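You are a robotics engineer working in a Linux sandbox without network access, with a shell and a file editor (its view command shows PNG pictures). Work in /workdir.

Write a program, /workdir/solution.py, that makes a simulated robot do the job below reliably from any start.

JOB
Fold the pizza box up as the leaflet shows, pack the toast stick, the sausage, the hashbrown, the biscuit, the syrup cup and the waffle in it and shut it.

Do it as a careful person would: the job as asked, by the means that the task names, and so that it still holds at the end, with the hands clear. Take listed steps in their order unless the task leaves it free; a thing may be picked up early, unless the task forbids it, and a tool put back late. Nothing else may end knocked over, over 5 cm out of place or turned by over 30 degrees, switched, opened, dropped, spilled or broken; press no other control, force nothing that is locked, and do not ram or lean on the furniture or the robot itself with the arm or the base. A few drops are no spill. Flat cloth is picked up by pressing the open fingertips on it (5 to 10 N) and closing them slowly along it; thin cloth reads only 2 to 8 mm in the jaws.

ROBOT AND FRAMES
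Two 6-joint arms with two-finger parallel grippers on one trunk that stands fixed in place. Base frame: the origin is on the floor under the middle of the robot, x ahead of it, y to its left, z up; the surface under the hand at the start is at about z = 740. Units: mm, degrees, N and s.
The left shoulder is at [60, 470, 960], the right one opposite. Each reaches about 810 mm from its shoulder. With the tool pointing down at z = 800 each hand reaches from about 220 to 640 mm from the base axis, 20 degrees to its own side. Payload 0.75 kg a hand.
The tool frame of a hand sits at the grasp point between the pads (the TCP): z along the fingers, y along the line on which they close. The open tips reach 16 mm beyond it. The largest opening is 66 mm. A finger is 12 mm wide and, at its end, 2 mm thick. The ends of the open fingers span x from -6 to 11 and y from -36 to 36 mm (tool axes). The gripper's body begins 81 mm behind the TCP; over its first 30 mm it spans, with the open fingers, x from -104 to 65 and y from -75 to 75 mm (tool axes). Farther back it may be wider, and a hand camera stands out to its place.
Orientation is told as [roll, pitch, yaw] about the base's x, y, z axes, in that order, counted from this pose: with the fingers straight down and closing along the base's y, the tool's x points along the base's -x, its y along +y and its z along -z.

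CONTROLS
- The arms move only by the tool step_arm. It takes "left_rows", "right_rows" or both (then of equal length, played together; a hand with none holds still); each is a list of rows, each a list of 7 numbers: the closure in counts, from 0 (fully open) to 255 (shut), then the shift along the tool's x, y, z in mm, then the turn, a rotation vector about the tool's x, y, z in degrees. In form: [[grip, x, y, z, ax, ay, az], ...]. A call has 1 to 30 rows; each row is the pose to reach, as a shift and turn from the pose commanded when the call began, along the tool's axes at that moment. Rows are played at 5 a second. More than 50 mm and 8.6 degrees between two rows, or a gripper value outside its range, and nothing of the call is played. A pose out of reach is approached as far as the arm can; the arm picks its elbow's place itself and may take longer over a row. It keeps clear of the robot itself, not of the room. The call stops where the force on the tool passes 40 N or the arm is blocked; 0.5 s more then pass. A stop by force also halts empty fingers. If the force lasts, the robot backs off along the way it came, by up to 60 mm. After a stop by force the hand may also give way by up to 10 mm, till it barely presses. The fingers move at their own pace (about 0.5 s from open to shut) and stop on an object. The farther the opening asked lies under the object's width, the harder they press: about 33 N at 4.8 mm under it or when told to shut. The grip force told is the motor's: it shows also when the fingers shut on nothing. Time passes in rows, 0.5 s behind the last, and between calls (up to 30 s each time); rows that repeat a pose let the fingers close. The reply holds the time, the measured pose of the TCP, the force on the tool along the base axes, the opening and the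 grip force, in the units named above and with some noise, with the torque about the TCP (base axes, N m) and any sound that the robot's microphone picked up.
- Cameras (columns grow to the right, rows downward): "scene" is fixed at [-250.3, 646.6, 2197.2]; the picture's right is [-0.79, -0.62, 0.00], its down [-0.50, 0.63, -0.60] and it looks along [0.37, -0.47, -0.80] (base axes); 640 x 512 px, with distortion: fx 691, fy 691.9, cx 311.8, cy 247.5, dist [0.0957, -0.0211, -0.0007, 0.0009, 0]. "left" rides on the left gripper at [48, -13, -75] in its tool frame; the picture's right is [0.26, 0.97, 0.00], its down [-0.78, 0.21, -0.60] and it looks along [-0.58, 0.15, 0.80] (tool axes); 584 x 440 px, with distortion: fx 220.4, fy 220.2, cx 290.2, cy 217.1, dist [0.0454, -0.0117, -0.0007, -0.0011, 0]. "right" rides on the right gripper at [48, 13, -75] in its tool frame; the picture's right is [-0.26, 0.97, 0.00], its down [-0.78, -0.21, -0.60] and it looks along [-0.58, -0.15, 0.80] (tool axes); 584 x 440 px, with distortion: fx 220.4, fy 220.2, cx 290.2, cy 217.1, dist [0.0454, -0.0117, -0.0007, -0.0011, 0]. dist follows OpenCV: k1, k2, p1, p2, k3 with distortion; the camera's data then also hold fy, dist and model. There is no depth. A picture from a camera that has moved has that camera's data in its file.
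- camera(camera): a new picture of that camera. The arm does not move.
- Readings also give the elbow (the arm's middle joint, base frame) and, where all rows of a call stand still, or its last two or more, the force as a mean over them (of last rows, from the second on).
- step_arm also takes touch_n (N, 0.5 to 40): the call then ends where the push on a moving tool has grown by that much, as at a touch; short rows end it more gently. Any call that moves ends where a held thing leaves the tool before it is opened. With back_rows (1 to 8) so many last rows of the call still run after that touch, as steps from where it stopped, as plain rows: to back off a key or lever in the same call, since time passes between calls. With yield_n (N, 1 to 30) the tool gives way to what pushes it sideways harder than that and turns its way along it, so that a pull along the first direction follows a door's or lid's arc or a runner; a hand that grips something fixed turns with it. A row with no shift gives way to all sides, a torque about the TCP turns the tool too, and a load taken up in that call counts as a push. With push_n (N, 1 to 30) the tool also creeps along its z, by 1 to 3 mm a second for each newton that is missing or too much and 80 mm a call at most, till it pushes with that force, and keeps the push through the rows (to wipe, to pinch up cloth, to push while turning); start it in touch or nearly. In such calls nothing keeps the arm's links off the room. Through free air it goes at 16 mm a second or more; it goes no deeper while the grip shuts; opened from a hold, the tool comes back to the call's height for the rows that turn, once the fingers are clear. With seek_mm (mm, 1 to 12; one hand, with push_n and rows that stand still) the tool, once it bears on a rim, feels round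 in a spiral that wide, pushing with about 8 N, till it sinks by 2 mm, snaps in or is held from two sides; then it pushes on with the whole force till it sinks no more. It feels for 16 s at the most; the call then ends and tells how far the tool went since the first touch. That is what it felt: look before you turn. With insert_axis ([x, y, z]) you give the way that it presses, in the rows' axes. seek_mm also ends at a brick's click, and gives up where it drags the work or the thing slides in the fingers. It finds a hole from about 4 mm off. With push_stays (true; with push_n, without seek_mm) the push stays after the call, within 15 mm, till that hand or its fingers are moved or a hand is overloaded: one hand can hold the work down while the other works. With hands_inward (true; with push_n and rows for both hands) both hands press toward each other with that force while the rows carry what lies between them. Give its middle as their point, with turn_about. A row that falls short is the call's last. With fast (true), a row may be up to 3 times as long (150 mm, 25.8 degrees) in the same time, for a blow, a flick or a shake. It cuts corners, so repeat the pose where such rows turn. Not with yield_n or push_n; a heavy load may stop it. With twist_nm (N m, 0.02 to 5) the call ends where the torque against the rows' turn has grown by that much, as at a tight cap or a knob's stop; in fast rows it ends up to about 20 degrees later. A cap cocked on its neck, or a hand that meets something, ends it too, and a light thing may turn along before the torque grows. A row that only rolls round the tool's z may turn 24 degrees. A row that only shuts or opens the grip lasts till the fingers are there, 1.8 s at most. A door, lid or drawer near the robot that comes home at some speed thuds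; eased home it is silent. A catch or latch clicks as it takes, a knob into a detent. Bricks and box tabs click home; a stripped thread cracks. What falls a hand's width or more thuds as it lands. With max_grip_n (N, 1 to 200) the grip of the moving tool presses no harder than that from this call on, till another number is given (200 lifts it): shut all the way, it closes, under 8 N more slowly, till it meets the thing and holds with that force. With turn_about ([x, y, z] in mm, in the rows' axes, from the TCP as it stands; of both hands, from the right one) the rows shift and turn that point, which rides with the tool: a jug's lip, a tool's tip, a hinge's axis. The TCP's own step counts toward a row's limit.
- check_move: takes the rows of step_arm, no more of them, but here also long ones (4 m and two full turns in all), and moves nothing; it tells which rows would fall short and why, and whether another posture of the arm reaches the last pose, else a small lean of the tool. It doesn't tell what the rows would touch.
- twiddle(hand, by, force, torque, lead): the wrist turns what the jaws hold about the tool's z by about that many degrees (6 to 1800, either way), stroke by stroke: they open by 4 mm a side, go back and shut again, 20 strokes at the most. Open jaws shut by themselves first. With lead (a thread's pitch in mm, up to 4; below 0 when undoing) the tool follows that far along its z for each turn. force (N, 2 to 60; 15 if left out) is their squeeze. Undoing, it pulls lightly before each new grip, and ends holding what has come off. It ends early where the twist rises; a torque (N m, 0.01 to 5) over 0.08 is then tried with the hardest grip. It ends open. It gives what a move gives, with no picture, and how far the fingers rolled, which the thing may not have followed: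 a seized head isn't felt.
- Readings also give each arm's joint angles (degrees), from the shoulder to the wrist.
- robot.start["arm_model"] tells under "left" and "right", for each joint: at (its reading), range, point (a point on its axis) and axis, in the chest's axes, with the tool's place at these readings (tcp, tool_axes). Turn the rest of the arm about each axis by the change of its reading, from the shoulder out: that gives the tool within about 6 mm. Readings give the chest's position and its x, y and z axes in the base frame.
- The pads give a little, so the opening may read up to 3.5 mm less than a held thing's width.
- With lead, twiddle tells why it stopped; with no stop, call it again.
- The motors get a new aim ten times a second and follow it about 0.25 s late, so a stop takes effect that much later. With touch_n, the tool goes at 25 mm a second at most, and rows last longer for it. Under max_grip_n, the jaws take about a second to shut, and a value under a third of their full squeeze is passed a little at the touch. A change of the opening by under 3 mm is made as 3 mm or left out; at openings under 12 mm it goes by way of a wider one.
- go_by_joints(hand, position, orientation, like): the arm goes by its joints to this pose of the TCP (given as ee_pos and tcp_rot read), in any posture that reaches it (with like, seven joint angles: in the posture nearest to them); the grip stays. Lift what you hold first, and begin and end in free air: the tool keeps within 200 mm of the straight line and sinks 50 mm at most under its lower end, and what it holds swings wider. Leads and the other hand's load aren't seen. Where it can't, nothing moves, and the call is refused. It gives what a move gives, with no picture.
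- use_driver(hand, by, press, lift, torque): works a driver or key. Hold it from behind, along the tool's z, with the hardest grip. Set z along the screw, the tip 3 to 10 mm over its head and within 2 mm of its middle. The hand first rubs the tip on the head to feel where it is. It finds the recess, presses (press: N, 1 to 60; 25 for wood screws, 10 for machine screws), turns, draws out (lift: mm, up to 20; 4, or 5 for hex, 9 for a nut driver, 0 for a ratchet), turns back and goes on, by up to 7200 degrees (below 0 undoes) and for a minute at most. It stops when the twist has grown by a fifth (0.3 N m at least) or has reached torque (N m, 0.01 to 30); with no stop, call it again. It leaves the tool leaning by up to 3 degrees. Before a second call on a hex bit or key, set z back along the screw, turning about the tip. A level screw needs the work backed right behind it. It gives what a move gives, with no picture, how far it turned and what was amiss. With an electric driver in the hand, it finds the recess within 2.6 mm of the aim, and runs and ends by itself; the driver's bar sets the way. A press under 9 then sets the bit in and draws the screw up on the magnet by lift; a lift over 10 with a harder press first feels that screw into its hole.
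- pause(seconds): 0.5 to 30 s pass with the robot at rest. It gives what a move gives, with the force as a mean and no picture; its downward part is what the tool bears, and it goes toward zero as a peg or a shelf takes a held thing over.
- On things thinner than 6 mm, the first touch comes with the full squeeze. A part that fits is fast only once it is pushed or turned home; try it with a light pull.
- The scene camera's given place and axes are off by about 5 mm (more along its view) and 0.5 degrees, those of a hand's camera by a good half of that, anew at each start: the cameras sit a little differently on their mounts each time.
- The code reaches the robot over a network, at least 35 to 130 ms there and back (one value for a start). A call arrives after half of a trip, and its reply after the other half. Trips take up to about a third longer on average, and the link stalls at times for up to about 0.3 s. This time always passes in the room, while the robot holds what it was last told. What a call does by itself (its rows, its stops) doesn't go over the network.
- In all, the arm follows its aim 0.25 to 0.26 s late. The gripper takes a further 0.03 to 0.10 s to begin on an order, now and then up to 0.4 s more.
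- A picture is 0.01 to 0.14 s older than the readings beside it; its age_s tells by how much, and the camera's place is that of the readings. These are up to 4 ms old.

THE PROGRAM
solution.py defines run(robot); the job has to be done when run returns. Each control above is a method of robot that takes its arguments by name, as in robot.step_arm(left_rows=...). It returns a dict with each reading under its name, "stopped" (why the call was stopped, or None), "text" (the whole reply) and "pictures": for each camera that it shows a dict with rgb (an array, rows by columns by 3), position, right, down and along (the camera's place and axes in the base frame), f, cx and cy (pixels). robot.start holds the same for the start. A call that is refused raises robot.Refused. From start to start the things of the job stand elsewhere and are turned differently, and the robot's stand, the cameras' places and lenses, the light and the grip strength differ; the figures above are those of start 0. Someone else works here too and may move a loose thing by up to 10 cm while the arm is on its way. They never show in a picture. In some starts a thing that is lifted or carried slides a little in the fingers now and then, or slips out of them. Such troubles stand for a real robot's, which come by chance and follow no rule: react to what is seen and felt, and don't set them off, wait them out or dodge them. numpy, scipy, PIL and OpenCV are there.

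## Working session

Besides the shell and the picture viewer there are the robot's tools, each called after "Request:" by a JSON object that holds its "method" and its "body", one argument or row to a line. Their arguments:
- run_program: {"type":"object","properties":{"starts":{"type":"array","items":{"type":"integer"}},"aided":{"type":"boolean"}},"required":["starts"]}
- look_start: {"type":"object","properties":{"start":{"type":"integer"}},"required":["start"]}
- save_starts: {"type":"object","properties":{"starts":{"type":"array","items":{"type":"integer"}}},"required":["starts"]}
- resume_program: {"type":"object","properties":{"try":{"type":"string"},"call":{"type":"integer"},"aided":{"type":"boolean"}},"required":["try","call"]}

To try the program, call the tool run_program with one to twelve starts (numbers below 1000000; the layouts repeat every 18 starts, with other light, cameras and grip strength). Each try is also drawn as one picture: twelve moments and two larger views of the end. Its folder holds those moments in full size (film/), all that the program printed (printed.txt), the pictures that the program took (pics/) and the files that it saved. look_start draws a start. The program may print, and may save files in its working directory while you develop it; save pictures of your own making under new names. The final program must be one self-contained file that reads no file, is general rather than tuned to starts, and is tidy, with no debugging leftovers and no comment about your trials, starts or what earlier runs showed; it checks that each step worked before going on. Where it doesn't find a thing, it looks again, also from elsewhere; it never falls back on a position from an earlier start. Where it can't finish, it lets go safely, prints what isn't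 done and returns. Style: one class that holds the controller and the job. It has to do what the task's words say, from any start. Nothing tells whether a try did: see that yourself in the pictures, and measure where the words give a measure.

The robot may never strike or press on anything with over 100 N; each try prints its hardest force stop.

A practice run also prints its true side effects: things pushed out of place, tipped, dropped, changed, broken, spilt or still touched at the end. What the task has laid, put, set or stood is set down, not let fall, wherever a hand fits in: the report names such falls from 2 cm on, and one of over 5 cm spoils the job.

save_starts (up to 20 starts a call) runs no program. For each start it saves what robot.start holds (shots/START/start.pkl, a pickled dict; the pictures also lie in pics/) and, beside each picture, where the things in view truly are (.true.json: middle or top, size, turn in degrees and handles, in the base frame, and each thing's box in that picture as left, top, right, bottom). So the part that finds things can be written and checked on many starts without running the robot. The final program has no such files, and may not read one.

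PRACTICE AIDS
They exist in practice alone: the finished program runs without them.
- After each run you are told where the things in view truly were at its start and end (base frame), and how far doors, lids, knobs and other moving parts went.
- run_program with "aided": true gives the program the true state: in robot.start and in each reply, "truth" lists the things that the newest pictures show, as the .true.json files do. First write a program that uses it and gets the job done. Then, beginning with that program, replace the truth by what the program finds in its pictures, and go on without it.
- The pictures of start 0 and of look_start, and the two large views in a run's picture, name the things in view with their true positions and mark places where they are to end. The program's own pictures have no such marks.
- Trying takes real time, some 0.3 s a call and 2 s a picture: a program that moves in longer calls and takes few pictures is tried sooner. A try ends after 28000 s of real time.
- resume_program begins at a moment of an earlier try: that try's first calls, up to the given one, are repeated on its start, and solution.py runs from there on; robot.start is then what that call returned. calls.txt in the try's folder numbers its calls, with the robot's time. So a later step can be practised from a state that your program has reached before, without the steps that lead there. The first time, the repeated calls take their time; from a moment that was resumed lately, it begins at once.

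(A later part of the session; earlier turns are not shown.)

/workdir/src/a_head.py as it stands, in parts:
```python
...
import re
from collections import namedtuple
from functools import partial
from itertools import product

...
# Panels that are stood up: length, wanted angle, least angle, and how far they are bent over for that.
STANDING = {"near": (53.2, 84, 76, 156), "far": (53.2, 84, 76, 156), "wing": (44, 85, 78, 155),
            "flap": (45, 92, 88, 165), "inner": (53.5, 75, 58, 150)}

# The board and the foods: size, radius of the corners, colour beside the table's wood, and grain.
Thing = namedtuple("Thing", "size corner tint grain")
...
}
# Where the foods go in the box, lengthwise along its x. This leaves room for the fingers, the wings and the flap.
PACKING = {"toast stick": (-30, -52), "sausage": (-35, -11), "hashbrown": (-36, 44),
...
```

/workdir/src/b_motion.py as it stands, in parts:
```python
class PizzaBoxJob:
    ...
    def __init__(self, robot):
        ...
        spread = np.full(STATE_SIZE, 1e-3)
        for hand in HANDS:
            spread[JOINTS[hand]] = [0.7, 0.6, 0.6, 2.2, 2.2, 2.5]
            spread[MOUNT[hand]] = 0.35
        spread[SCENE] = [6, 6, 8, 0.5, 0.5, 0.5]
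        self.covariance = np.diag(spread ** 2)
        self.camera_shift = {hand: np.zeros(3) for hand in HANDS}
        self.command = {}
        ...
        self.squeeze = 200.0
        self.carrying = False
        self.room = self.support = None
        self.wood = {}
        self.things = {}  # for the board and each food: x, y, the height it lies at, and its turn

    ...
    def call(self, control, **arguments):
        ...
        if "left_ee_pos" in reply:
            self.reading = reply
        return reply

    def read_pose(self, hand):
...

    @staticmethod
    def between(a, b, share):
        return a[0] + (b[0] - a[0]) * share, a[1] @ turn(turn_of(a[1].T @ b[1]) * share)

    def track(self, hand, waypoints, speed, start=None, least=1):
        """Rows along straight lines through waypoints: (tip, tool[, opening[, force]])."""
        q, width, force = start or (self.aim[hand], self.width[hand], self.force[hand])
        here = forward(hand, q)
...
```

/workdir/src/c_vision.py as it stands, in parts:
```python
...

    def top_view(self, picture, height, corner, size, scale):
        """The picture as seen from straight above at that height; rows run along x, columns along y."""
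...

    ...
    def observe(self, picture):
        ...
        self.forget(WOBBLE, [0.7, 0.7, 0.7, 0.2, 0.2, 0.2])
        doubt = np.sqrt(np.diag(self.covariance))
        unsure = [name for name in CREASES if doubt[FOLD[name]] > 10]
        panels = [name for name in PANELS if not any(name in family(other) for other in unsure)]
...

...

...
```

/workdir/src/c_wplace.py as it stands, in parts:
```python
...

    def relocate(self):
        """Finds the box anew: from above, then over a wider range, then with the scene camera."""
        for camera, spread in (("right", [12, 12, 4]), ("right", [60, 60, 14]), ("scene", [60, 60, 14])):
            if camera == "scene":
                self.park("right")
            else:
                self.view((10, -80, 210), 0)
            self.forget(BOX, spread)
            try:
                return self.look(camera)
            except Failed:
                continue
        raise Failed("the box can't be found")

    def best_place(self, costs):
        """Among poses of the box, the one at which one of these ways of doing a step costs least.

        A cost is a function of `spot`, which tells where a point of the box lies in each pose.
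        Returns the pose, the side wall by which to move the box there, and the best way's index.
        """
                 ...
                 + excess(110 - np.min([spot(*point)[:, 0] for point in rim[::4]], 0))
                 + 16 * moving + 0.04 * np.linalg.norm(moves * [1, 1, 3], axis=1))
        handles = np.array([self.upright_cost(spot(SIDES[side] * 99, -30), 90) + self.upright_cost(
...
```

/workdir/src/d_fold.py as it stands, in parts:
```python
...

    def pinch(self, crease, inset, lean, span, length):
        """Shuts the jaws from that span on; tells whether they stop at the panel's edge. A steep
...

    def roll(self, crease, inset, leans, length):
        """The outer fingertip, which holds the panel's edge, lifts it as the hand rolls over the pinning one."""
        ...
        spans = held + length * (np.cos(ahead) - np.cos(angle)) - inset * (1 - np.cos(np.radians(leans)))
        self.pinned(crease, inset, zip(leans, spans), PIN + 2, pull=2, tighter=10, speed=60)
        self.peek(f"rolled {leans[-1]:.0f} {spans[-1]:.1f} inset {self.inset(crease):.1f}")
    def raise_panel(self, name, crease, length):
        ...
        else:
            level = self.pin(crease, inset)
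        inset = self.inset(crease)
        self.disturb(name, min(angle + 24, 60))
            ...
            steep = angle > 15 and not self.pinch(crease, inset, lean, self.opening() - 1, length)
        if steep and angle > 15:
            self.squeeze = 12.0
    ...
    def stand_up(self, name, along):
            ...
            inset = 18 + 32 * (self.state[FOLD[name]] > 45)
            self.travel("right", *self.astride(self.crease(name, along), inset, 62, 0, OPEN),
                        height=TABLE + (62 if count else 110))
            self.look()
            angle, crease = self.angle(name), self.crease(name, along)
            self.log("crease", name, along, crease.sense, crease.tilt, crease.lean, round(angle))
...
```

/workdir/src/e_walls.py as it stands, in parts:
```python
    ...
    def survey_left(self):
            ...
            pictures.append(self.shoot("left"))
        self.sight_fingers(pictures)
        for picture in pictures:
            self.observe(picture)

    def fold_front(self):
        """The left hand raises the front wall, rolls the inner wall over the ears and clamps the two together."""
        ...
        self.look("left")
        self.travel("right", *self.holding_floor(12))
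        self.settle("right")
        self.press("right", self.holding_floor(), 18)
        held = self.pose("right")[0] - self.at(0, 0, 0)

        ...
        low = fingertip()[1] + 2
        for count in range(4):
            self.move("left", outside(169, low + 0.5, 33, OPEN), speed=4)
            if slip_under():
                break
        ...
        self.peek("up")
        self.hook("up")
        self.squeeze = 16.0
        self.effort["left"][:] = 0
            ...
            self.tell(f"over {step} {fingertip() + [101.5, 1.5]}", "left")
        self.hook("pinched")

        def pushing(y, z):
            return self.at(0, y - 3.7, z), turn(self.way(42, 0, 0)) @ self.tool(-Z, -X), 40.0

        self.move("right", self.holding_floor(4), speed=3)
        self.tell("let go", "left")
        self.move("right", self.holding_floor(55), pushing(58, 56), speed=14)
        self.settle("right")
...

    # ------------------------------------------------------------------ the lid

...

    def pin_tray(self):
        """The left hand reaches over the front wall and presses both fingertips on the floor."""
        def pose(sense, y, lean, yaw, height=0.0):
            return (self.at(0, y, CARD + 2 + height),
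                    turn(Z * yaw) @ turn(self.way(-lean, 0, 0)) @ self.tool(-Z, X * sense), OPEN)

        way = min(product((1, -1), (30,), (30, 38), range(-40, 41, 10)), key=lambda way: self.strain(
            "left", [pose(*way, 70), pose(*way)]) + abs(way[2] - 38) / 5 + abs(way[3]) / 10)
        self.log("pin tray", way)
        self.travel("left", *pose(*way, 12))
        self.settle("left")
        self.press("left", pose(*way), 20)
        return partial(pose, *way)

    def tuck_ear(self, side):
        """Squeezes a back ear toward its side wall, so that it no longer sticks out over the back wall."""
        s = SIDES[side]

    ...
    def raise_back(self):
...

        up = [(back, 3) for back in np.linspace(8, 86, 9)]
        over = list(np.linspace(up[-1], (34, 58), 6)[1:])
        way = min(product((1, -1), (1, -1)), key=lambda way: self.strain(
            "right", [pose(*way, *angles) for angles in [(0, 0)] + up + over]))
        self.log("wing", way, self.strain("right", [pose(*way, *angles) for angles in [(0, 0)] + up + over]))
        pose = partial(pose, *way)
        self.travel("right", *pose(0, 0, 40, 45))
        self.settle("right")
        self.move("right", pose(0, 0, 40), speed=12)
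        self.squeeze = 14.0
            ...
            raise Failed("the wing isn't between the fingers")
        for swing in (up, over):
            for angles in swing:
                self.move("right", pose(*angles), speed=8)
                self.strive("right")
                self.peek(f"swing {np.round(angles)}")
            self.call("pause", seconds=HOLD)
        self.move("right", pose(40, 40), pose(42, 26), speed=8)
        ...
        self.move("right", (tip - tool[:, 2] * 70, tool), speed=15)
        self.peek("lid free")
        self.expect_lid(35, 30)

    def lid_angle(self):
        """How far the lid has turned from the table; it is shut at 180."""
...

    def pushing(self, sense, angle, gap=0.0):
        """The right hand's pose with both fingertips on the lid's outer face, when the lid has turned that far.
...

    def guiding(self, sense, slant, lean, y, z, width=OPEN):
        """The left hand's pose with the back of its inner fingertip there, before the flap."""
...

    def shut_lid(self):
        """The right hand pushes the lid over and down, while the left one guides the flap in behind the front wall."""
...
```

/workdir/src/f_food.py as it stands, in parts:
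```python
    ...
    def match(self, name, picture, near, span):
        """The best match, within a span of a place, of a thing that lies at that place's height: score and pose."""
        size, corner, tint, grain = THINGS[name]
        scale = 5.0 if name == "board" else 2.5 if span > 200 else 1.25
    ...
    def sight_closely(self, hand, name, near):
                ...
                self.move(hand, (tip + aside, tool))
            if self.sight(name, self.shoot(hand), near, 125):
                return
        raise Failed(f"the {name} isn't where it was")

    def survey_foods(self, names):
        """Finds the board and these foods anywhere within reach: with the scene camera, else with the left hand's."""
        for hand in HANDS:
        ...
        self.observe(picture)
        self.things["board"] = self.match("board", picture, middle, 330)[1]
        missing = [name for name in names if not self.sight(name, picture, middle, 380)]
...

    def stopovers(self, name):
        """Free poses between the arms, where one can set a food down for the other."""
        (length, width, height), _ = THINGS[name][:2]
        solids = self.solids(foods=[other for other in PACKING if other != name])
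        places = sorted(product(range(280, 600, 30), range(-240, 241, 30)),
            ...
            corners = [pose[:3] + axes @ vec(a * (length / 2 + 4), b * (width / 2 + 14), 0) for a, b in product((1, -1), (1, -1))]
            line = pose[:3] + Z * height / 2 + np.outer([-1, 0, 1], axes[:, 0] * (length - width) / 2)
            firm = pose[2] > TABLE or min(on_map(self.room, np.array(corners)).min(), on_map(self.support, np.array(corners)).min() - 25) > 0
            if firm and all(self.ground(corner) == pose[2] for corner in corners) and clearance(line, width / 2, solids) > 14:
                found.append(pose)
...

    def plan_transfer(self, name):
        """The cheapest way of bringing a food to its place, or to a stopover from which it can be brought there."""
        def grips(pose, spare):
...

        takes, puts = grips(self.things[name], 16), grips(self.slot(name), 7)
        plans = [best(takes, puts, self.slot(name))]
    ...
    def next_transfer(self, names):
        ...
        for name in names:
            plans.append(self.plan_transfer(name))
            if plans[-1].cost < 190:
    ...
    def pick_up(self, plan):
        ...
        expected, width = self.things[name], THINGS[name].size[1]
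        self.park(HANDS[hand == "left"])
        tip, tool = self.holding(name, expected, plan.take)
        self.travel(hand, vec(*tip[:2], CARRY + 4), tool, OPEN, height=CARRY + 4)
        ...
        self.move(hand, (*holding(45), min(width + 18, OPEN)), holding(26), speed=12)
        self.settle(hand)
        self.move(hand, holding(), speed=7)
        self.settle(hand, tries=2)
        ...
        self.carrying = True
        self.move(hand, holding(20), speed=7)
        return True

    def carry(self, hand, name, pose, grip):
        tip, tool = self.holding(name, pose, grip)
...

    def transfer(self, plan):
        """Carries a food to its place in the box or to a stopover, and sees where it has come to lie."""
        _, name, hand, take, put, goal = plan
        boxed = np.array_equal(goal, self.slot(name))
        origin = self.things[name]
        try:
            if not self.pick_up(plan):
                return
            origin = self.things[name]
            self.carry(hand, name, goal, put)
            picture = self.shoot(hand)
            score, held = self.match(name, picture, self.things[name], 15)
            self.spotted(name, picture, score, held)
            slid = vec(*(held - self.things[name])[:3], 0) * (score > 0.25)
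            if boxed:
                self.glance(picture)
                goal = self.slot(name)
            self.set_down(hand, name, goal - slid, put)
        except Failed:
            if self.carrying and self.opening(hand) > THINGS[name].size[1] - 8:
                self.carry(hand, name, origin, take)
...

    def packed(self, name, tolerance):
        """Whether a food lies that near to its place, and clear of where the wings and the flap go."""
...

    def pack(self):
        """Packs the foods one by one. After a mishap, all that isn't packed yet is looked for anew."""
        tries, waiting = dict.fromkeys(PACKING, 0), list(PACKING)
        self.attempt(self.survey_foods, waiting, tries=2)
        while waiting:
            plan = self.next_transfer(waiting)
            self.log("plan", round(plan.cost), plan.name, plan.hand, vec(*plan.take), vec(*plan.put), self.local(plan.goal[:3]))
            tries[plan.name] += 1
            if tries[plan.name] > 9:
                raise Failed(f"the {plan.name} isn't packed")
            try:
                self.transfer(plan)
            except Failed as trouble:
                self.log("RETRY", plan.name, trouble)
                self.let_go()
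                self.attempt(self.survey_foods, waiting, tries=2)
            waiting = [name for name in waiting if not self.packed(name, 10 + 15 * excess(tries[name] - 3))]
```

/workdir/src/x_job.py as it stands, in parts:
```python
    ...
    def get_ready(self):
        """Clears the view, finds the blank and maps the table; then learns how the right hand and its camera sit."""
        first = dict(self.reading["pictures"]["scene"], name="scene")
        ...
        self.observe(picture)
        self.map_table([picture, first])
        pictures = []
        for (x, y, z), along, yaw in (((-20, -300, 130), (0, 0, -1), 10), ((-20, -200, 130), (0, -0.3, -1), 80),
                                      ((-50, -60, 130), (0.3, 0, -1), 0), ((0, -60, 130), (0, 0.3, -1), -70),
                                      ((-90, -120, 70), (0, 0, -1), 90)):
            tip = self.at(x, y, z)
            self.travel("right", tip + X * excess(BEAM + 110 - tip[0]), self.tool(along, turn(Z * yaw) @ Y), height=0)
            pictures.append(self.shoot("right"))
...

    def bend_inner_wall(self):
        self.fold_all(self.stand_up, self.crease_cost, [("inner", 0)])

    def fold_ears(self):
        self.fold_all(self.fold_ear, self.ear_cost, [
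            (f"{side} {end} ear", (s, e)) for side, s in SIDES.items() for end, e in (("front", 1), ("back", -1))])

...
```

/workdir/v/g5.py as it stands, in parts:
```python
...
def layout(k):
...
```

```bash
cd /workdir; python3 - <<'E'
def sub(path, pairs):
    s=open(path).read()
    for a,b in pairs:
        if isinstance(a,tuple):
            i=s.index(a[0]); k=s.index(a[1],i) if a[1] else len(s); s=s[:i]+b+s[k:]
        else:
            assert s.count(a)==1,(path,a,s.count(a)); s=s.replace(a,b)
    open(path,'w').write(s)
open('v/sub.py','w').write('''def sub(path, pairs):
    path='/workdir/src/'+path
    s=open(path).read()
    for a,b in pairs:
        if isinstance(a,tuple):
            i=s.index(a[0]); k=s.index(a[1],i) if a[1] else len(s); s=s[:i]+b+s[k:]
        else:
            assert s.count(a)==1,(path,a,s.count(a)); s=s.replace(a,b)
    open(path,'w').write(s)
''')
sub('src/a_head.py',[
('from collections import namedtuple\n','from collections import namedtuple\nfrom contextlib import suppress\n'),
('"wing": (44, 85, 78, 155)','"wing": (44, 96, 88, 163)'),
('"flap": (45, 92, 88, 165), "inner": (53.5, 75, 58, 150)','"flap": (45, 60, 52, 108), "inner": (53.5, 75, 62, 150)'),
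(('# The board and the foods','# Where the foods go'),'''# The board and the foods: size, radius of the corners, colour beside the table's wood, grain and gloss.
Thing = namedtuple("Thing", "size corner tint grain gloss")
THINGS = {
    "board": Thing((190, 300, 12), 0, (-0.03, -0.16, -0.48), 0.03, 0),
    "toast stick": Thing((99, 27, 20), 3, (-0.02, 0.3, 0.32), 0.09, 0),
    "sausage": Thing((85, 20, 20), 9, (0.19, -0.06, -0.45), 0.07, 1),
    "hashbrown": Thing((80, 48, 17), 14, (0.01, 0.33, 0.27), 0.04, 0),
    "biscuit": Thing((51, 51, 24), 25.5, (-0.12, -0.03, 0.46), 0.03, 0),
    "syrup cup": Thing((46, 46, 22), 23, (0.23, 0.5, 0.0), 0.06, 1),
    "waffle": Thing((55, 55, 17), 2, (0.03, 0.25, 0.0), 0.14, 0),
}
SHEEN = np.array([0.05, 0.09, 0.03])  # how much colour a glossy thing loses in a hand's camera
'''),
])
sub('src/b_motion.py',[
('        self.wood = {}\n','        self.wood = {}  # for each camera, the colour of the table\n'),
('        self.carrying = False\n','        self.carrying = False\n        self.clicks = 0\n'),
('''            self.reading = reply
''','''            self.reading = reply
        self.clicks += reply["text"].count("click")
'''),
])
sub('src/c_vision.py',[
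('''        doubt = np.sqrt(np.diag(self.covariance))
        unsure''','''        for index in FOLD.values():  # a standing panel may have crept
            self.covariance[index, index] = max(self.covariance[index, index], 5 * (self.state[index] > 20))
        doubt = np.sqrt(np.diag(self.covariance))
        unsure'''),
])
sub('src/c_wplace.py',[
(('    def relocate(self):','    def best_place'),'''    def relocate(self):
        """Finds the box anew, first near where it was and then over a wider range. The right hand's camera has the
        first look while the lid lies flat."""
        flat = self.state[FOLD["back"]] < 15
        for spread, camera in product(([12, 12, 4], [60, 60, 14]), ("right", "scene")[::1 if flat else -1]):
            self.park("left")
            if camera == "scene":
                self.park("right")
            else:
                self.view((10, -80, 210 if flat else 260), 0)
            before = self.covariance.copy()
            self.forget(BOX, spread)
            with suppress(Failed):
                return self.look(camera)
            self.covariance = before
        raise Failed("the box can't be found")

'''),
('''                 + 16 * moving +''','''                 + 1.5 * excess(np.abs(wrap(self.state[BOX][2] + moves[:, 2] + 8)) - 52)
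                 + 16 * moving +'''),
('''        for count in range(4):
            goal, wall, way = self.best_place(costs)
            if count == 3 or''','''        for count in range(4):
            goal, wall, way = self.best_place(costs, 16 + 14 * count)
            if count == 3 or'''),
('def best_place(self, costs):','def best_place(self, costs, bother):'),
('16 * moving +','bother * moving +'),
('''        A cost is a function of `spot`, which tells where a point of the box lies in each pose.
''','''        A cost is a function of `spot`, which tells where a point of the box lies in each pose; moving the box
        at all costs `bother`.
'''),
])
sub('src/d_fold.py',[
(('    def pinch(self','    def roll('),'''    def pinch(self, crease, inset, lean, span, length, push):
        """Shuts the jaws from that span on; tells whether they stop at the panel's edge. A steep
        panel doesn't stop them: it rises along the outer finger."""
        while span > inset + 0.35 * length:
            self.pinned(crease, inset, [(lean, span - 5 * (lean > 20))] * 2, push, pull=2, tighter=10, speed=60)
            self.tell(f"pinch {span:.1f} inset {self.inset(crease):.1f}")
            if self.opening() > span - 8:
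                return True
            span = self.opening() - 1
        return False

'''),
('def roll(self, crease, inset, leans, length):','def roll(self, crease, inset, leans, length, push):'),
('zip(leans, spans), PIN + 2,','zip(leans, spans), push,'),
(('''        else:
            level = self.pin(crease, inset)''','        if steep and angle > 15:'),'''            self.squeeze, push = 8.5, PIN + 2
        else:
            level = self.pin(crease, inset) - 0.4  # the fingertip holds best at the very foot of the edge
            self.squeeze, push = 13.0, PIN + 9
            self.pinned(crease, inset, [(level, OPEN)] * 2, push)
        inset = self.inset(crease)
        self.disturb(name, min(angle + 24, 60))
        lean, steep = level, True
        if self.pinch(crease, inset, level, inset + length * np.cos(np.radians(angle)), length, push):
            lean = crease.lean
            start = [level + 1, level + 3] if angle > FLAT else np.linspace(level + 0.3, 1, 5)
            self.roll(crease, inset, np.r_[start, np.linspace(3.5, lean, 12)], length, push)
            steep = angle > 15 and not self.pinch(crease, inset, lean, self.opening() - 1, length, push)
'''),
('''            self.travel("right", *self.astride(self.crease(name, along), inset, 62, 0, OPEN),
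                        height=TABLE + (62 if count else 110))
            self.look()
''','''            hover = self.astride(self.crease(name, along), inset, 62, 0, OPEN)
            self.travel("right", *hover, height=TABLE + (62 if count else 110))
            try:
                self.look()
            except Failed:
                self.relocate()
                self.travel("right", *hover)
'''),
])
sub('src/f_food.py',[
('size, corner, tint, grain = THINGS[name]','size, corner, tint, grain, gloss = THINGS[name]\n        tint = tint - SHEEN * gloss * (picture["name"] in HANDS)'),
(('''            if self.sight(name, self.shoot(hand), near, 125):''','    def survey_foods'),'''            if self.sight(name, self.shoot(hand), near, 125):
                return
        if not self.sight(name, self.shoot("scene"), near, 125):
            raise Failed(f"the {name} isn't where it was")

'''),
(('        for hand in HANDS:\n            self.park(hand)\n        picture, middle','        self.things["board"] ='),'''        for hand in HANDS:
            self.park(hand)
        picture, middle = self.shoot("scene"), vec(470, 20, TABLE)
        self.forget(BOX, [6, 6, 2])
        self.observe(picture)
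'''),
('''        takes, puts = grips(self.things[name], 16)''','''        if clearance(*self.core(name, self.slot(name)), self.solids((), [other for other in waiting if other != name])) < 3:
            return Transfer(np.inf, name, *[None] * 4)
        takes, puts = grips(self.things[name], 16)'''),
('''    def plan_transfer(self, name):
        """The cheapest way of bringing a food to its place, or to a stopover from which it can be brought there."""''',
'''    def plan_transfer(self, name, waiting):
        """The cheapest way of bringing a food to its place, or to a stopover from which it can be brought there.
        There is none while another waiting food lies in that place."""'''),
('plans.append(self.plan_transfer(name))','plans.append(self.plan_transfer(name, names))'),
('''    def stopovers(self''','''    @staticmethod
    def core(name, pose):
        """Balls that fill a food at a pose: their middles and their radius."""
        length, width, height = THINGS[name].size
        return pose[:3] + Z * height / 2 + np.outer([-1, 0, 1], turn(Z * pose[3])[:, 0] * (length - width) / 2), width / 2

    def stopovers(self'''),
('''            line = pose[:3] + Z * height / 2 + np.outer([-1, 0, 1], axes[:, 0] * (length - width) / 2)
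''',''),
('clearance(line, width / 2, solids) > 14','clearance(*self.core(name, pose), solids) > 14'),
('(length, width, height), _ = THINGS[name][:2]\n        solids','length, width, _ = THINGS[name].size\n        solids'),
('        self.park(HANDS[hand == "left"])\n',''),
(('    def transfer(self, plan):','    def packed('),'''    def transfer(self, plan):
        """Carries a food to its place in the box or to a stopover, and sees where it has come to lie; tells
        whether it was set down. On trouble, a food that is still held goes back to where it came from."""
        _, name, hand, take, put, goal = plan
        if not self.pick_up(plan):
            return False
        origin = self.things[name]
        try:
            self.move(hand, self.holding(name, origin, take, 20), speed=7)
            self.carry(hand, goal, name, put)
        except Failed:
            if self.carrying and self.opening(hand) > THINGS[name].size[1] - 10:
                self.carry(hand, origin, name, take)
            raise
        finally:
            self.carrying = False
        self.sight_closely(hand, name, goal)
        return True

'''),
('''        self.move(hand, holding(20), speed=7)
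        return True
''','''        return True
'''),
(('    def carry(self','        self.settle(hand)\n        self.move(hand, holding(1.5)'),'''    def carry(self, hand, pose, name, grip):
        """Brings the food that a hand holds over a pose, sets it down there and rises."""
        holding = partial(self.holding, name, pose, grip)
        tip, tool = holding()
        self.travel(hand, vec(*tip[:2], CARRY), tool, height=CARRY)
        self.move(hand, holding(55), holding(30), speed=12)
'''),
(('    def pack(self):',None),'''    def pack(self):
        """Packs the foods one by one. Before each, the box and the waiting foods are looked for anew."""
        tries, laid = dict.fromkeys(PACKING, 0), set()

        def waiting():
            return [name for name in PACKING if name not in laid or not self.packed(name, 10 if tries[name] < 4 else 25)]

        def pack_next():
            self.survey_foods(waiting())
            if waiting():
                plan = self.next_transfer(waiting())
                self.log("plan", round(plan.cost), plan.name, plan.hand, vec(*plan.take), vec(*plan.put), self.local(plan.goal[:3]))
                tries[plan.name] += 1
                laid.discard(plan.name)
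                if self.transfer(plan):
                    laid.add(plan.name)
            if not waiting():
                self.park("right")
                self.overlook(self.at(0, 0, 0))
                picture = self.shoot("left")
                for name in PACKING:
                    self.sight(name, picture, self.things[name], 30)

        while waiting():
            if max(tries[name] for name in waiting()) > 6:
                raise Failed(f"the {max(waiting(), key=tries.get)} isn't packed")
            self.attempt(pack_next, tries=4)
'''),
])
sub('src/e_walls.py',[
('''        self.sight_fingers(pictures)
        for picture in pictures:
            self.observe(picture)
''','''        self.calibrate(pictures)
'''),
('''        self.hook("up")
''',''),
('''        self.hook("pinched")

        def pushing(y, z):
            return self.at(0, y - 3.7, z), turn(self.way(42, 0, 0)) @ self.tool(-Z, -X), 40.0

''','''        self.latch_front(outside, lambda: fingertip_y())
'''.replace("lambda: fingertip_y()","sense")+'''
    def latch_front(self, outside, sense):
        """The right hand pushes the inner wall's foot to the slots; the left one presses it down till its tabs click."""
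        pushing = partial(self.pushing, -1)
'''),
(('''        self.move("right", self.holding_floor(55), pushing(58, 56), speed=14)''','    # ------------------------------------------------------------------ the lid'),
'''        self.move("right", self.holding_floor(55), pushing(54, 56, 42), speed=14)
        self.settle("right")
        for y, z in ((58, 39), (66, 30), (76, 23), (86, 19), (90, 17)):
            self.move("right", (*pushing(y, z, 42), self.way(0, np.interp(y, [56, 90], [0, 4]), 0)), speed=4)
            self.tell(f"push {y} {z}")
        self.squeeze, pull = 22.0, 4.0
        clamp = outside(103, 32, 48, 22)[:2]
        for push in (10, 14, 18, 22, 25, 28, 31, 33, 33, 33):
            self.move("left", (*clamp, 0, self.way(0, -pull, -push)), speed=1)
            self.grip("left", 0, rows=5)
            astray = self.local(self.fingertips("left", sense)[1])[1] - 105
            self.tell(f"press {push} pull {pull:.1f} astray {astray:.1f}", "left")
            pull = np.clip(pull + 0.4 * astray, 2, 10)
            if self.clicks >= 2:
                break
        self.squeeze = 8.0
        self.move("left", (*clamp, 0, self.way(0, -2, -3)), speed=1)
        self.tell("eased", "left")
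        self.move("right", pushing(76, 22, 42), speed=4)
        self.move("right", pushing(26, 62, 42), speed=14)
        self.move("left", outside(105, 32, 48, 34), outside(108, 32, 48, 45), speed=1.5)
        self.tell("loose", "left")
        self.move("left", outside(135, 75, 45, 50), speed=12)

'''),
('''        self.travel("right", *self.holding_floor(12))
''','''        self.travel("right", *self.holding_floor(12))
        self.disturb("front", 90)
        self.disturb("inner", 180)
'''),
(('    def pin_tray(self):','    def tuck_ear'),'''    def pin_tray(self):
        """The left hand presses both fingertips on the floor or, where it can't reach that, on the front wall's top."""
        def pose(sense, place, lean, yaw, height=0.0):
            return (self.at(0, *place) + Z * height,
                    turn(Z * yaw) @ turn(self.way(-lean, 0, 0)) @ self.tool(-Z, X * sense), OPEN)

        ways = [*product((1, -1), [(30, CARD + 2)], (30, 38), range(-40, 41, 10)),
                *product((1, -1), [(98, 58)], (25, 35, 45), (-5, 0, 5))]
        way = min(ways, key=lambda way: self.strain("left", [pose(*way, 70), pose(*way)])
                  + abs(way[2] - 38) / 5 + abs(way[3]) / 10 + way[1][1] / 2)
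        self.log("pin tray", way)
        self.travel("left", *pose(*way, 12))
        self.settle("left")
        self.press("left", pose(*way), 20 if way[1][1] < 10 else 12)
        return partial(pose, *way)

'''),
('''        up = [(back, 3) for back in np.linspace(8, 86, 9)]
''','''        start = self.state[[FOLD["back"], FOLD["lid"]]]
        up = list(np.linspace(start + [8, 3], (86, 3), 9))
'''),
('''for angles in [(0, 0)] + up + over]))
        self.log("wing", way, self.strain("right", [pose(*way, *angles) for angles in [(0, 0)] + up + over]))''',
'''for angles in [start] + up + over]))
        self.log("wing", way, self.strain("right", [pose(*way, *angles) for angles in [start] + up + over]))'''),
('*pose(0, 0, 40, 45))','*pose(*start, 40, 45))'),('pose(0, 0, 40), speed','pose(*start, 40), speed'),
('''        for swing in (up, over):
''','''        self.expect_lid(35, 30)
        for swing in (up, over):
'''),
('''        self.peek("lid free")
        self.expect_lid(35, 30)
''','''        self.peek("lid free")
'''),
('''                self.peek(f"swing {np.round(angles)}")
''',''),
(('    def pushing(self, sense, angle','    def guiding('),'''    def pushing(self, sense, y, z, lean):
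        """The right hand's pose with its fingertips side by side there, leaning back from them."""
        return self.at(0, y, z), turn(self.way(lean, 0, 0)) @ self.tool(-Z, X * sense), 44.0

'''),
(('    def shut_lid(self):',None),'''    def push_lid(self, pose, speed):
        """Takes the lid one step on. It gives way easily, unless it is caught on something."""
        self.move("right", pose, speed=speed)
        miss = np.linalg.norm(self.pose("right")[0] - pose[0])
        self.peek(f"push {self.local(pose[0])[1:]} miss {miss:.1f}", "left")
        if miss > 5 and np.linalg.norm(self.reading["right_contact_force"]) > 12:
            raise Failed("the lid is caught")

    def shut_lid(self):
        """The right hand pushes the lid over and down, while the left one guides the flap in behind the front wall.

        The fingertips slide down the lid and push the back wall upright first: else the wings catch on the back ears.
        """
        over = [(-140, 195, 8), (-127, 160, 22), (-125, 105, 42), (-125, 48, 45), (-109, 48, 45), (-105, 59, 42),
                (-86, 74, 35), (-57, 87, 25)]
        down = [(-20, 93, 20), (-8, 84, 20), (1, 75, 20), (8, 65, 20), (8, 55, 20)]
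        tuck = ((140, 125), (122, 116), (84, 66))
        pushing = partial(self.pushing, min((1, -1), key=lambda sense: self.strain(
            "right", [self.pushing(sense, *step) for step in over + down])))
        way = min(product((1, -1), range(-24, 25, 8), (30, 38)), key=lambda way: self.strain(
            "left", [self.guiding(*way, *place) for place in tuck]) + abs(way[1]) / 2 + way[2])
        guiding = partial(self.guiding, *way)
        self.log("shut", pushing.args, way, self.lid_angle())
        self.travel("left", *guiding(*tuck[0]))
        with suppress(Failed):
            self.look("left")
        self.move("left", guiding(125, 60, 15), guiding(114, 32, 15), speed=14)
        self.settle("left")
        self.move("left", guiding(105, 32, 15), speed=4)
        rotation, shift = self.lid_pose(*self.state[[FOLD["back"], FOLD["lid"]]])
        _, y, z = self.local(rotation @ vec(0, -346, 0) + shift)
        if y < -90:
            self.travel("right", *pushing(y - 45, z - 22, 8), height=TABLE + z + 70)
        else:
            over = over[2:]
            self.travel("right", *pushing(-150, 130, 42), height=TABLE + z + 70)
        self.settle("right")
        self.expect_lid(88, 91)
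        for step in over:
            self.push_lid(pushing(*step), 8)
            if step == (-125, 48, 45):
                self.settle("right", tries=2)
        self.move("left", guiding(135, 45, 15), guiding(*tuck[0]), guiding(*tuck[1]), speed=14)
        self.push_lid(pushing(*down[0]), 4)
        self.settle("right", tries=2)
        self.settle("left")
        self.snap("left", "before")
        self.move("left", guiding(*tuck[2]), speed=4)
        self.settle("left", tries=2)
        self.snap("left", "tucked"); self.tell("tucked", "left")
        for step in down[1:-1]:
            self.push_lid(pushing(*step), 3)
        self.snap("left", "in")
        self.move("left", guiding(105, 72), guiding(140, 100), speed=8)
        self.peek("left off", "left")
        self.press("right", pushing(*down[-1]), 6)
        self.peek("pressed", "left")
        self.call("pause", seconds=HOLD)
        self.move("right", pushing(8, 70, 20), speed=3)
        self.peek("eased", "left")
        self.move("right", pushing(-20, 160, 20), speed=15)
        self.peek("released", "left")
'''),
])
sub('src/c_vision.py',[
('''    def top_view(self''','''    def calibrate(self, pictures):
        """Learns how a hand and its camera sit, from views of the box."""
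        self.sight_fingers(pictures)
        self.learn_wood(pictures)
        good = 0
        for picture in pictures:
            with suppress(Failed):
                self.observe(picture)
                good += 1
        if good < 3:
            raise Failed(f"the {pictures[0]['name']} hand's camera doesn't see the box")

    def top_view(self'''),
])
sub('src/x_job.py',[
('''        self.map_table([picture, first])
        pictures = []
''','''        self.map_table([picture, first])
        self.learn_wood([picture])

    def survey_right(self):
        """Learns how the right hand and its camera sit, from views of the blank."""
        pictures = []
'''),
('''Clears the view, finds the blank and maps the table; then learns how the right hand and its camera sit.''','Clears the view, finds the blank and maps the table.'),
('''        self.sight_fingers(pictures)
        for picture in pictures:
            self.observe(picture)
        self.mark("cal")
''','''        self.calibrate(pictures)
'''),
(('    def bend_inner_wall',None),'''    def fold_ears(self):
        self.fold_all(self.fold_ear, self.ear_cost, [
            (f"{side} {end} ear", (s, e)) for side, s in SIDES.items() for end, e in (("front", 1), ("back", -1))])

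    def fold_front_wall(self):
        self.fold_all(self.stand_up, self.crease_cost, [("inner", 0)])
        self.attempt(self.close_front, tries=4)

    def close_front(self):
        self.make_room(self.front_cost)
        for side in SIDES:  # a grip sets the side wall upright
            self.shift(side, self.state[BOX].copy())
        self.relocate()
        self.park("right")
        if "left" not in self.wood:
            self.survey_left()
        self.mark("ready")
        self.fold_front()
        self.relocate()
        if self.clicks < 2 or self.angle("front") < 75:
            raise Failed("the front wall's tabs aren't in their slots")

    def fold_wings(self):
        self.fold_all(self.stand_up, self.crease_cost,
                      [(side + " wing", along) for side in SIDES for along in (-225, -265, -305)])
        self.fold_all(self.stand_up, self.crease_cost, [("flap", 0)])

    def fold_back(self):
        self.make_room(self.back_cost)
        self.travel("right", self.at(0, -200, 150 + 130 * (self.lid_angle() > 15)), self.tool(-Z, Y))
        pinning = self.pin_tray()
        if self.lid_angle() < 15:
            for side in SIDES:
                self.tuck_ear(side)
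        self.raise_back()
        self.move("left", pinning(8), speed=4)
        self.move("left", pinning(75), speed=20)
        self.relocate()
        if self.lid_angle() < 35:
            raise Failed("the lid doesn't stay up")

    def shut(self):
        self.park("right")
        self.shut_lid()
        self.relocate()
        if self.lid_angle() < 172:
            raise Failed("the lid doesn't stay shut")

    def run(self):
        """Does the steps in turn; where one can't be done, says what is left."""
        steps = [("finding the blank", self.get_ready),
                 ("looking at the blank", partial(self.attempt, self.survey_right, tries=2)),
                 ("folding the side walls", self.fold_sides),
                 ("folding the ears", self.fold_ears),
                 ("folding the front wall", self.fold_front_wall),
                 ("folding the wings and the flap", self.fold_wings),
                 ("raising the back wall and the lid", partial(self.attempt, self.fold_back, tries=3)),
                 ("packing the foods", self.pack),
                 ("shutting the lid", partial(self.attempt, self.shut, tries=3))]
        for count, (_, step) in enumerate(steps):
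            if count < getattr(self, "stage", 0): continue  # dev
            try:
                step()
                self.stage = count + 1; self.mark(f"stage{count + 1}")
            except (Failed, self.robot.Refused) as trouble:
                with suppress(Failed, self.robot.Refused):
                    self.let_go()
                print(f"Stopped because {trouble}. Not done: " + ", ".join(name for name, _ in steps[count:]) + ".")
                return
        print("The box is folded, packed and shut.")
'''),
])
E
cat > exp/full.py <<'E'
def experiment(j):
    j.run()
E
cat > v/mockall.py <<'E'
"""Dry run of the whole job on the saved layouts. usage: mockall.py '[layouts]'"""
import sys,os,types,pickle,random,io,contextlib
os.makedirs('/tmp/mock',exist_ok=True)
src=open('/workdir/v/mock.py').read()
exec(open('/workdir/v/g5.py').read().split("if __name__")[0]); layout_=layout
LAY={k:layout(k) for k in eval(sys.argv[1])}
os.chdir('/tmp/mock')
exec(open('/workdir/solution.py').read())
exec(src[src.index('class Mock'):src.index('m=pickle.load')])
class M(Mock):
    def survey_right(self): pass
    def mark(self,n): self.log('MARK',n); self.notes.append((n,self.state[BOX].copy()))
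    def latch_front(self,*a): self.clicks=2; super().latch_front(*a)
    def sight(self,*a): return True
    def shift(self,*a): self.shifts+=1; super().shift(*a)
    def match(self,name,*a): return 0.5,self.things[name].copy()
    def log(self,*a):
        super().log(*a)
        if a[0] in('front','pin tray','wing','shut','RETRY','plan'): self.out.append(a)
for k,l in LAY.items():
    random.seed(k)
    st=pickle.load(open(f'/workdir/shots/{k}/start.pkl','rb'))
    j=M(types.SimpleNamespace(start=st,Refused=KeyboardInterrupt)); j.logfile=open(f'log{k}.txt','w',buffering=1); j.notes=[]; j.out=[]; j.shifts=0
    j.state,j.room,j.support,j.things=l.state,l.room,l.support,l.things; j.truth={}
    for h in HANDS: j.anchor(h)
    j.play({h:j.track(h,[(PARKED[h],DOWN)],45) for h in HANDS})
    try: j.run()
    except Exception: print(traceback.format_exc()[-700:])
    def d(n,y):
        b=dict(j.notes).get(n)
        return '-' if b is None else f"{b.astype(int)} {np.linalg.norm(b[:2]+turn(Z*b[2])[:2,1]*y-SHOULDER['left'][:2]):.0f}"
    print(k,'t',int(j.reading['time_s']),'shifts',j.shifts,'front',d('ready',101),'back',d('stage7',101),
          *[f"{a[0]}:{' '.join(str(round(x)) if isinstance(x,float) and x<1e9 else str(x) for x in a[1:])}" for a in j.out if a[0]!='plan'][:8],'|',*[f"{a[2][:2]}{a[3][0].upper()}{a[1]}" for a in j.out if a[0]=='plan'],flush=True)
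E
./mk.sh full.py; (python3 v/mockall.py '[0,2,4,6,8,10,12,14,16]' > /tmp/o1 2>&1 & python3 v/mockall.py '[1,3,5,7,9,11,13,15,17]' > /tmp/o2 2>&1; wait); cat /tmp/o1 /tmp/o2 | sed -E 's/ +/ /g' | cut -c1-330
```

```text
Traceback (most recent call last):
 File "/workdir/v/mockall.py", line 27, in <module>
 try: j.run()
 ~~~~~^^
 File "<string>", line 1975, in run
 File "<string>", line 1883, in pack
 File "<string>", line 1225, in attempt
 File "<string>", line 1867, in pack_next
 File "<string>", line 1783, in next_transfer
 File "<string>", line 1768, in plan_transfer
 File "<string>", line 200, in clearance
ValueError: not enough values to unpack (expected 4, got 0)

0 t 1048 shifts 7 front [ 310 -232 -9] 659 back [ 323 -215 32] 636 front:1 4 9 pin tray:(1, (98, 58), 25, -5) wing:(1, -1) 15 | toR18 saR22 haL70 haR27 biR15 syL63 syR9
Traceback (most recent call last):
 File "/workdir/v/mockall.py", line 27, in <module>
 try: j.run()
 ~~~~~^^
 File "<string>", line 1975, in run
 File "<string>", line 1883, in pack
 File "<string>", line 1225, in attempt
 File "<string>", line 1867, in pack_next
 File "<string>", line 1783, in next_transfer
 File "<string>", line 1768, in plan_transfer
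 File "<string>", line 200, in clearance
ValueError: not enough values to unpack (expected 4, got 0)

2 t 1115 shifts 9 front [ 342 -226 -14] 673 back [ 382 -170 -2] 631 front:1 12 15 pin tray:(1, (30, 5.0), 38, 30) wing:(1, -1) 3 | toL144 toR1 saR76 haL93 haR45 biL61 biR20 syR16
Traceback (most recent call last):
 File "/workdir/v/mockall.py", line 27, in <module>
 try: j.run()
 ~~~~~^^
 File "<string>", line 1975, in run
 File "<string>", line 1883, in pack
 File "<string>", line 1225, in attempt
 File "<string>", line 1867, in pack_next
 File "<string>", line 1783, in next_transfer
 File "<string>", line 1768, in plan_transfer
 File "<string>", line 200, in clearance
ValueError: not enough values to unpack (expected 4, got 0)

4 t 1125 shifts 8 front [ 342 -154 0] 595 back [ 392 -150 5] 612 front:1 0 0 pin tray:(1, (30, 5.0), 38, 20) wing:(-1, -1) 1 | toL74 toR1 saL52 saR6 haL124 haR15 syR25 waR58
Traceback (most recent call last):
 File "/workdir/v/mockall.py", line 27, in <module>
 try: j.run()
 ~~~~~^^
 File "<string>", line 1975, in run
 File "<string>", line 1883, in pack
 File "<string>", line 1225, in attempt
 File "<string>", line 1867, in pack_next
 File "<string>", line 1783, in next_transfer
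 File "<string>", line 1768, in plan_transfer
 File "<string>", line 200, in clearance
ValueError: not enough values to unpack (expected 4, got 0)

6 t 1075 shifts 9 front [ 407 -198 2] 662 back [ 394 -106 14] 570 front:1 0 9 pin tray:(1, (30, 5.0), 38, 0) wing:(-1, -1) 1 | toL58 toR1 saL58 saR1 haL104 biR24 syR23
Traceback (most recent call last):
 File "/workdir/v/mockall.py", line 27, in <module>
 try: j.run()
 ~~~~~^^
 File "<string>", line 1975, in run
 File "<string>", line 1883, in pack
 File "<string>", line 1225, in attempt
 File "<string>", line 1867, in pack_next
 File "<string>", line 1783, in next_transfer
 File "<string>", line 1768, in plan_transfer
 File "<string>", line 200, in clearance
ValueError: not enough values to unpack (expected 4, got 0)

8 t 1047 shifts 7 front [ 319 -236 -2] 661 back [ 309 -206 32] 623 front:1 0 9 RETRY:fold_easiest the right hand can't reach [ 484. -735. 760.] pin tray:(1, (30, 5.0), 38, -20) wing:(1, -1) 11 | toR1 saR7 haR45 biR22 syL43 syR2
Traceback (most recent call last):
 File "/workdir/v/mockall.py", line 27, in <module>
 try: j.run()
 ~~~~~^^
 File "<string>", line 1975, in run
 File "<string>", line 1883, in pack
 File "<string>", line 1225, in attempt
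 File "<string>", line 1867, in pack_next
 File "<string>", line 1783, in next_transfer
 File "<string>", line 1768, in plan_transfer
 File "<string>", line 200, in clearance
ValueError: not enough values to unpack (expected 4, got 0)

10 t 1068 shifts 8 front [ 304 -161 0] 584 back [ 341 -157 18] 588 front:1 0 0 pin tray:(1, (30, 5.0), 38, 0) wing:(1, -1) 2 | toR29 saR29 haL78 haR38 biR19 syL64 syR15
Traceback (most recent call last):
 File "/workdir/v/mockall.py", line 27, in <module>
 try: j.run()
 ~~~~~^^
 File "<string>", line 1975, in run
 File "<string>", line 1883, in pack
 File "<string>", line 1225, in attempt
 File "<string>", line 1867, in pack_next
 File "<string>", line 1783, in next_transfer
 File "<string>", line 1768, in plan_transfer
 File "<string>", line 200, in clearance
ValueError: not enough values to unpack (expected 4, got 0)

12 t 1189 shifts 9 front [ 341 -154 -2] 597 back [ 367 -161 9] 607 front:1 0 0 pin tray:(1, (30, 5.0), 38, 10) wing:(1, -1) 0 | toL55 toR6 saL50 saR4 haL63 haR19 biL56 biR7 syL48 syR4
Traceback (most recent call last):
 File "/workdir/v/mockall.py", line 27, in <module>
 try: j.run()
 ~~~~~^^
 File "<string>", line 1975, in run
 File "<string>", line 1883, in pack
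 File "<string>", line 1225, in attempt
 File "<string>", line 1867, in pack_next
 File "<string>", line 1783, in next_transfer
 File "<string>", line 1768, in plan_transfer
 File "<string>", line 200, in clearance
ValueError: not enough values to unpack (expected 4, got 0)

14 t 1184 shifts 8 front [ 347 -208 0] 645 back [ 373 -168 24] 610 front:1 0 5 pin tray:(1, (30, 5.0), 38, 0) wing:(-1, -1) 0 | toL81 toR1 saL76 saR32 haL93 haR26 biL73 biR7 syL65 syR23
Traceback (most recent call last):
 File "/workdir/v/mockall.py", line 27, in <module>
 try: j.run()
 ~~~~~^^
 File "<string>", line 1975, in run
 File "<string>", line 1883, in pack
 File "<string>", line 1225, in attempt
 File "<string>", line 1867, in pack_next
 File "<string>", line 1783, in next_transfer
 File "<string>", line 1768, in plan_transfer
 File "<string>", line 200, in clearance
ValueError: not enough values to unpack (expected 4, got 0)

16 t 1147 shifts 8 front [ 329 -130 -2] 570 back [ 329 -174 27] 598 front:1 0 0 pin tray:(1, (30, 5.0), 38, 0) wing:(1, -1) 9 | toL44 toR2 saL43 saR2 haL57 haR16 biL47 biR7 syL42 syR1
Traceback (most recent call last):
 File "/workdir/v/mockall.py", line 27, in <module>
 try: j.run()
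 ~~~~~^^
 File "<string>", line 1975, in run
 File "<string>", line 1883, in pack
 File "<string>", line 1225, in attempt
 File "<string>", line 1867, in pack_next
 File "<string>", line 1783, in next_transfer
 File "<string>", line 1768, in plan_transfer
 File "<string>", line 200, in clearance
ValueError: not enough values to unpack (expected 4, got 0)

1 t 996 shifts 9 front [345 -91 3] 540 back [395 -39 3] 525 front:1 0 0 pin tray:(1, (30, 5.0), 38, 0) wing:(-1, -1) 16 | toL50 saL19 haL19 biL37 syL18
Traceback (most recent call last):
 File "/workdir/v/mockall.py", line 27, in <module>
 try: j.run()
 ~~~~~^^
 File "<string>", line 1975, in run
 File "<string>", line 1883, in pack
 File "<string>", line 1225, in attempt
 File "<string>", line 1867, in pack_next
 File "<string>", line 1783, in next_transfer
 File "<string>", line 1768, in plan_transfer
 File "<string>", line 200, in clearance
ValueError: not enough values to unpack (expected 4, got 0)

3 t 1126 shifts 9 front [ 313 -176 0] 602 back [ 397 -136 0] 608 front:1 0 0 pin tray:(1, (30, 5.0), 38, 20) wing:(-1, -1) 2 | toR42 saL57 saR16 haL74 haR33 biL56 biR16 syL55 syR15
Traceback (most recent call last):
 File "/workdir/v/mockall.py", line 27, in <module>
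 try: j.run()
 ~~~~~^^
 File "<string>", line 1975, in run
 File "<string>", line 1883, in pack
 File "<string>", line 1225, in attempt
 File "<string>", line 1867, in pack_next
 File "<string>", line 1783, in next_transfer
 File "<string>", line 1768, in plan_transfer
 File "<string>", line 200, in clearance
ValueError: not enough values to unpack (expected 4, got 0)

5 t 1033 shifts 5 front [ 426 -230 8] 696 back [ 340 -168 32] 597 front:1 4 17 pin tray:(1, (30, 5.0), 38, 0) wing:(-1, -1) 12 | toR13 saR20 haL65 haR24 biR18 syL53 syR9
Traceback (most recent call last):
 File "/workdir/v/mockall.py", line 27, in <module>
 try: j.run()
 ~~~~~^^
 File "<string>", line 1975, in run
 File "<string>", line 1883, in pack
 File "<string>", line 1225, in attempt
 File "<string>", line 1867, in pack_next
 File "<string>", line 1783, in next_transfer
 File "<string>", line 1768, in plan_transfer
 File "<string>", line 200, in clearance
ValueError: not enough values to unpack (expected 4, got 0)

7 t 1095 shifts 8 front [ 339 -182 -11] 630 back [ 399 -129 5] 598 front:1 0 6 pin tray:(1, (30, 5.0), 38, 10) wing:(-1, -1) 1 | toR20 saL54 saR14 haL78 haR37 biR37 syL53 syR13
Stopped because the left hand can't reach the front wall. Not done: folding the front wall, folding the wings and the flap, raising the back wall and the lid, packing the foods, shutting the lid.
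9 t 435 shifts 10 front [ 432 -298 -5] 770 back - front:1 -16 inf RETRY:close_front the left hand can't reach the front wall front:1 -16 inf RETRY:close_front the left hand can't reach the front wall front:1 -16 inf RETRY:close_front the left hand can't reach the front wall front:1 -16 inf RETRY:close_front the left hand can't r
Traceback (most recent call last):
 File "/workdir/v/mockall.py", line 27, in <module>
 try: j.run()
 ~~~~~^^
 File "<string>", line 1975, in run
 File "<string>", line 1883, in pack
 File "<string>", line 1225, in attempt
 File "<string>", line 1867, in pack_next
 File "<string>", line 1783, in next_transfer
 File "<string>", line 1768, in plan_transfer
 File "<string>", line 200, in clearance
ValueError: not enough values to unpack (expected 4, got 0)

11 t 1089 shifts 9 front [ 351 -225 -2] 664 back [ 387 -132 3] 596 front:1 4 10 pin tray:(1, (30, 5.0), 38, 10) wing:(-1, -1) 1 | toL64 toR1 saL59 saR1 haL112 biR36 syR24
Traceback (most recent call last):
 File "/workdir/v/mockall.py", line 27, in <module>
 try: j.run()
 ~~~~~^^
 File "<string>", line 1975, in run
 File "<string>", line 1883, in pack
 File "<string>", line 1225, in attempt
 File "<string>", line 1867, in pack_next
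 File "<string>", line 1783, in next_transfer
 File "<string>", line 1768, in plan_transfer
 File "<string>", line 200, in clearance
ValueError: not enough values to unpack (expected 4, got 0)

13 t 1136 shifts 8 front [ 377 -240 0] 688 back [ 378 -164 12] 613 front:1 4 16 pin tray:(1, (30, 5.0), 38, 10) wing:(-1, -1) 1 | toR65 saL61 saR5 haL67 haR20 biL55 biR7 syL47 syR4
Traceback (most recent call last):
 File "/workdir/v/mockall.py", line 27, in <module>
 try: j.run()
 ~~~~~^^
 File "<string>", line 1975, in run
 File "<string>", line 1883, in pack
 File "<string>", line 1225, in attempt
 File "<string>", line 1867, in pack_next
 File "<string>", line 1783, in next_transfer
 File "<string>", line 1768, in plan_transfer
 File "<string>", line 200, in clearance
ValueError: not enough values to unpack (expected 4, got 0)

15 t 1005 shifts 8 front [ 301 -275 -3] 690 back [ 314 -222 39] 643 front:1 0 17 pin tray:(1, (98, 58), 25, -5) wing:(-1, -1) 39 | toR17 saR17 haR21 biR17 syR2
Traceback (most recent call last):
 File "/workdir/v/mockall.py", line 27, in <module>
 try: j.run()
 ~~~~~^^
 File "<string>", line 1975, in run
 File "<string>", line 1883, in pack
 File "<string>", line 1225, in attempt
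 File "<string>", line 1867, in pack_next
 File "<string>", line 1783, in next_transfer
 File "<string>", line 1768, in plan_transfer
 File "<string>", line 200, in clearance
ValueError: not enough values to unpack (expected 4, got 0)

17 t 1179 shifts 10 front [ 383 -195 -5] 657 back [ 445 -155 -5] 658 front:1 4 10 pin tray:(1, (98, 58), 45, 5) wing:(-1, -1) 5 | toL49 toR8 saL49 saR8 haL63 haR22 biL54 biR9 syL57 syR8
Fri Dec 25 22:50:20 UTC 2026
```

```bash
cd /workdir; python3 - <<'E'
exec(open('v/sub.py').read())
sub('f_food.py',[('''        if clearance(*self.core(name, self.slot(name)), self.solids((), [other for other in waiting if other != name])) < 3:
''','''        if any(clearance(*self.core(name, self.slot(name)), self.solids((), [other])) < 3 for other in waiting if other != name):
''')])
E
cat > v/t4.py <<'E'
exec(open('/workdir/v/g5.py').read().split("if __name__")[0])
tiles=[]
for k in eval(sys.argv[1]):
    j=layout(k)
    st=pickle.load(open(f'/workdir/shots/{k}/start.pkl','rb')); p=dict(st['pictures']['scene'],name='scene')
    fs=[d for d in sorted(glob.glob('/workdir/runs/0[67]*')) if int(d.split('start')[1])%18==k and '068' in d]
    if fs: p=pickle.load(open(sorted(glob.glob(fs[0]+'/shot*.pkl'))[0],'rb'))[0]
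    v=j.top_view(p,TABLE,MAP_CORNER,MAP_SIZE,MAP_STEP/2)[...,::-1].copy()
    r=cv2.resize(np.float32(j.room),None,fx=2,fy=2)
    v[np.abs(r)<2]=(0,255,0)
    v=v[::-1,::-1].copy(); cv2.putText(v,f'{k} {bool(fs)}',(5,20),0,0.7,(255,255,255)); tiles.append(v)
cv2.imwrite('v/a.png',np.vstack(tiles))
E
python3 v/t4.py '[9,15]'
```

```text
(no output)
```

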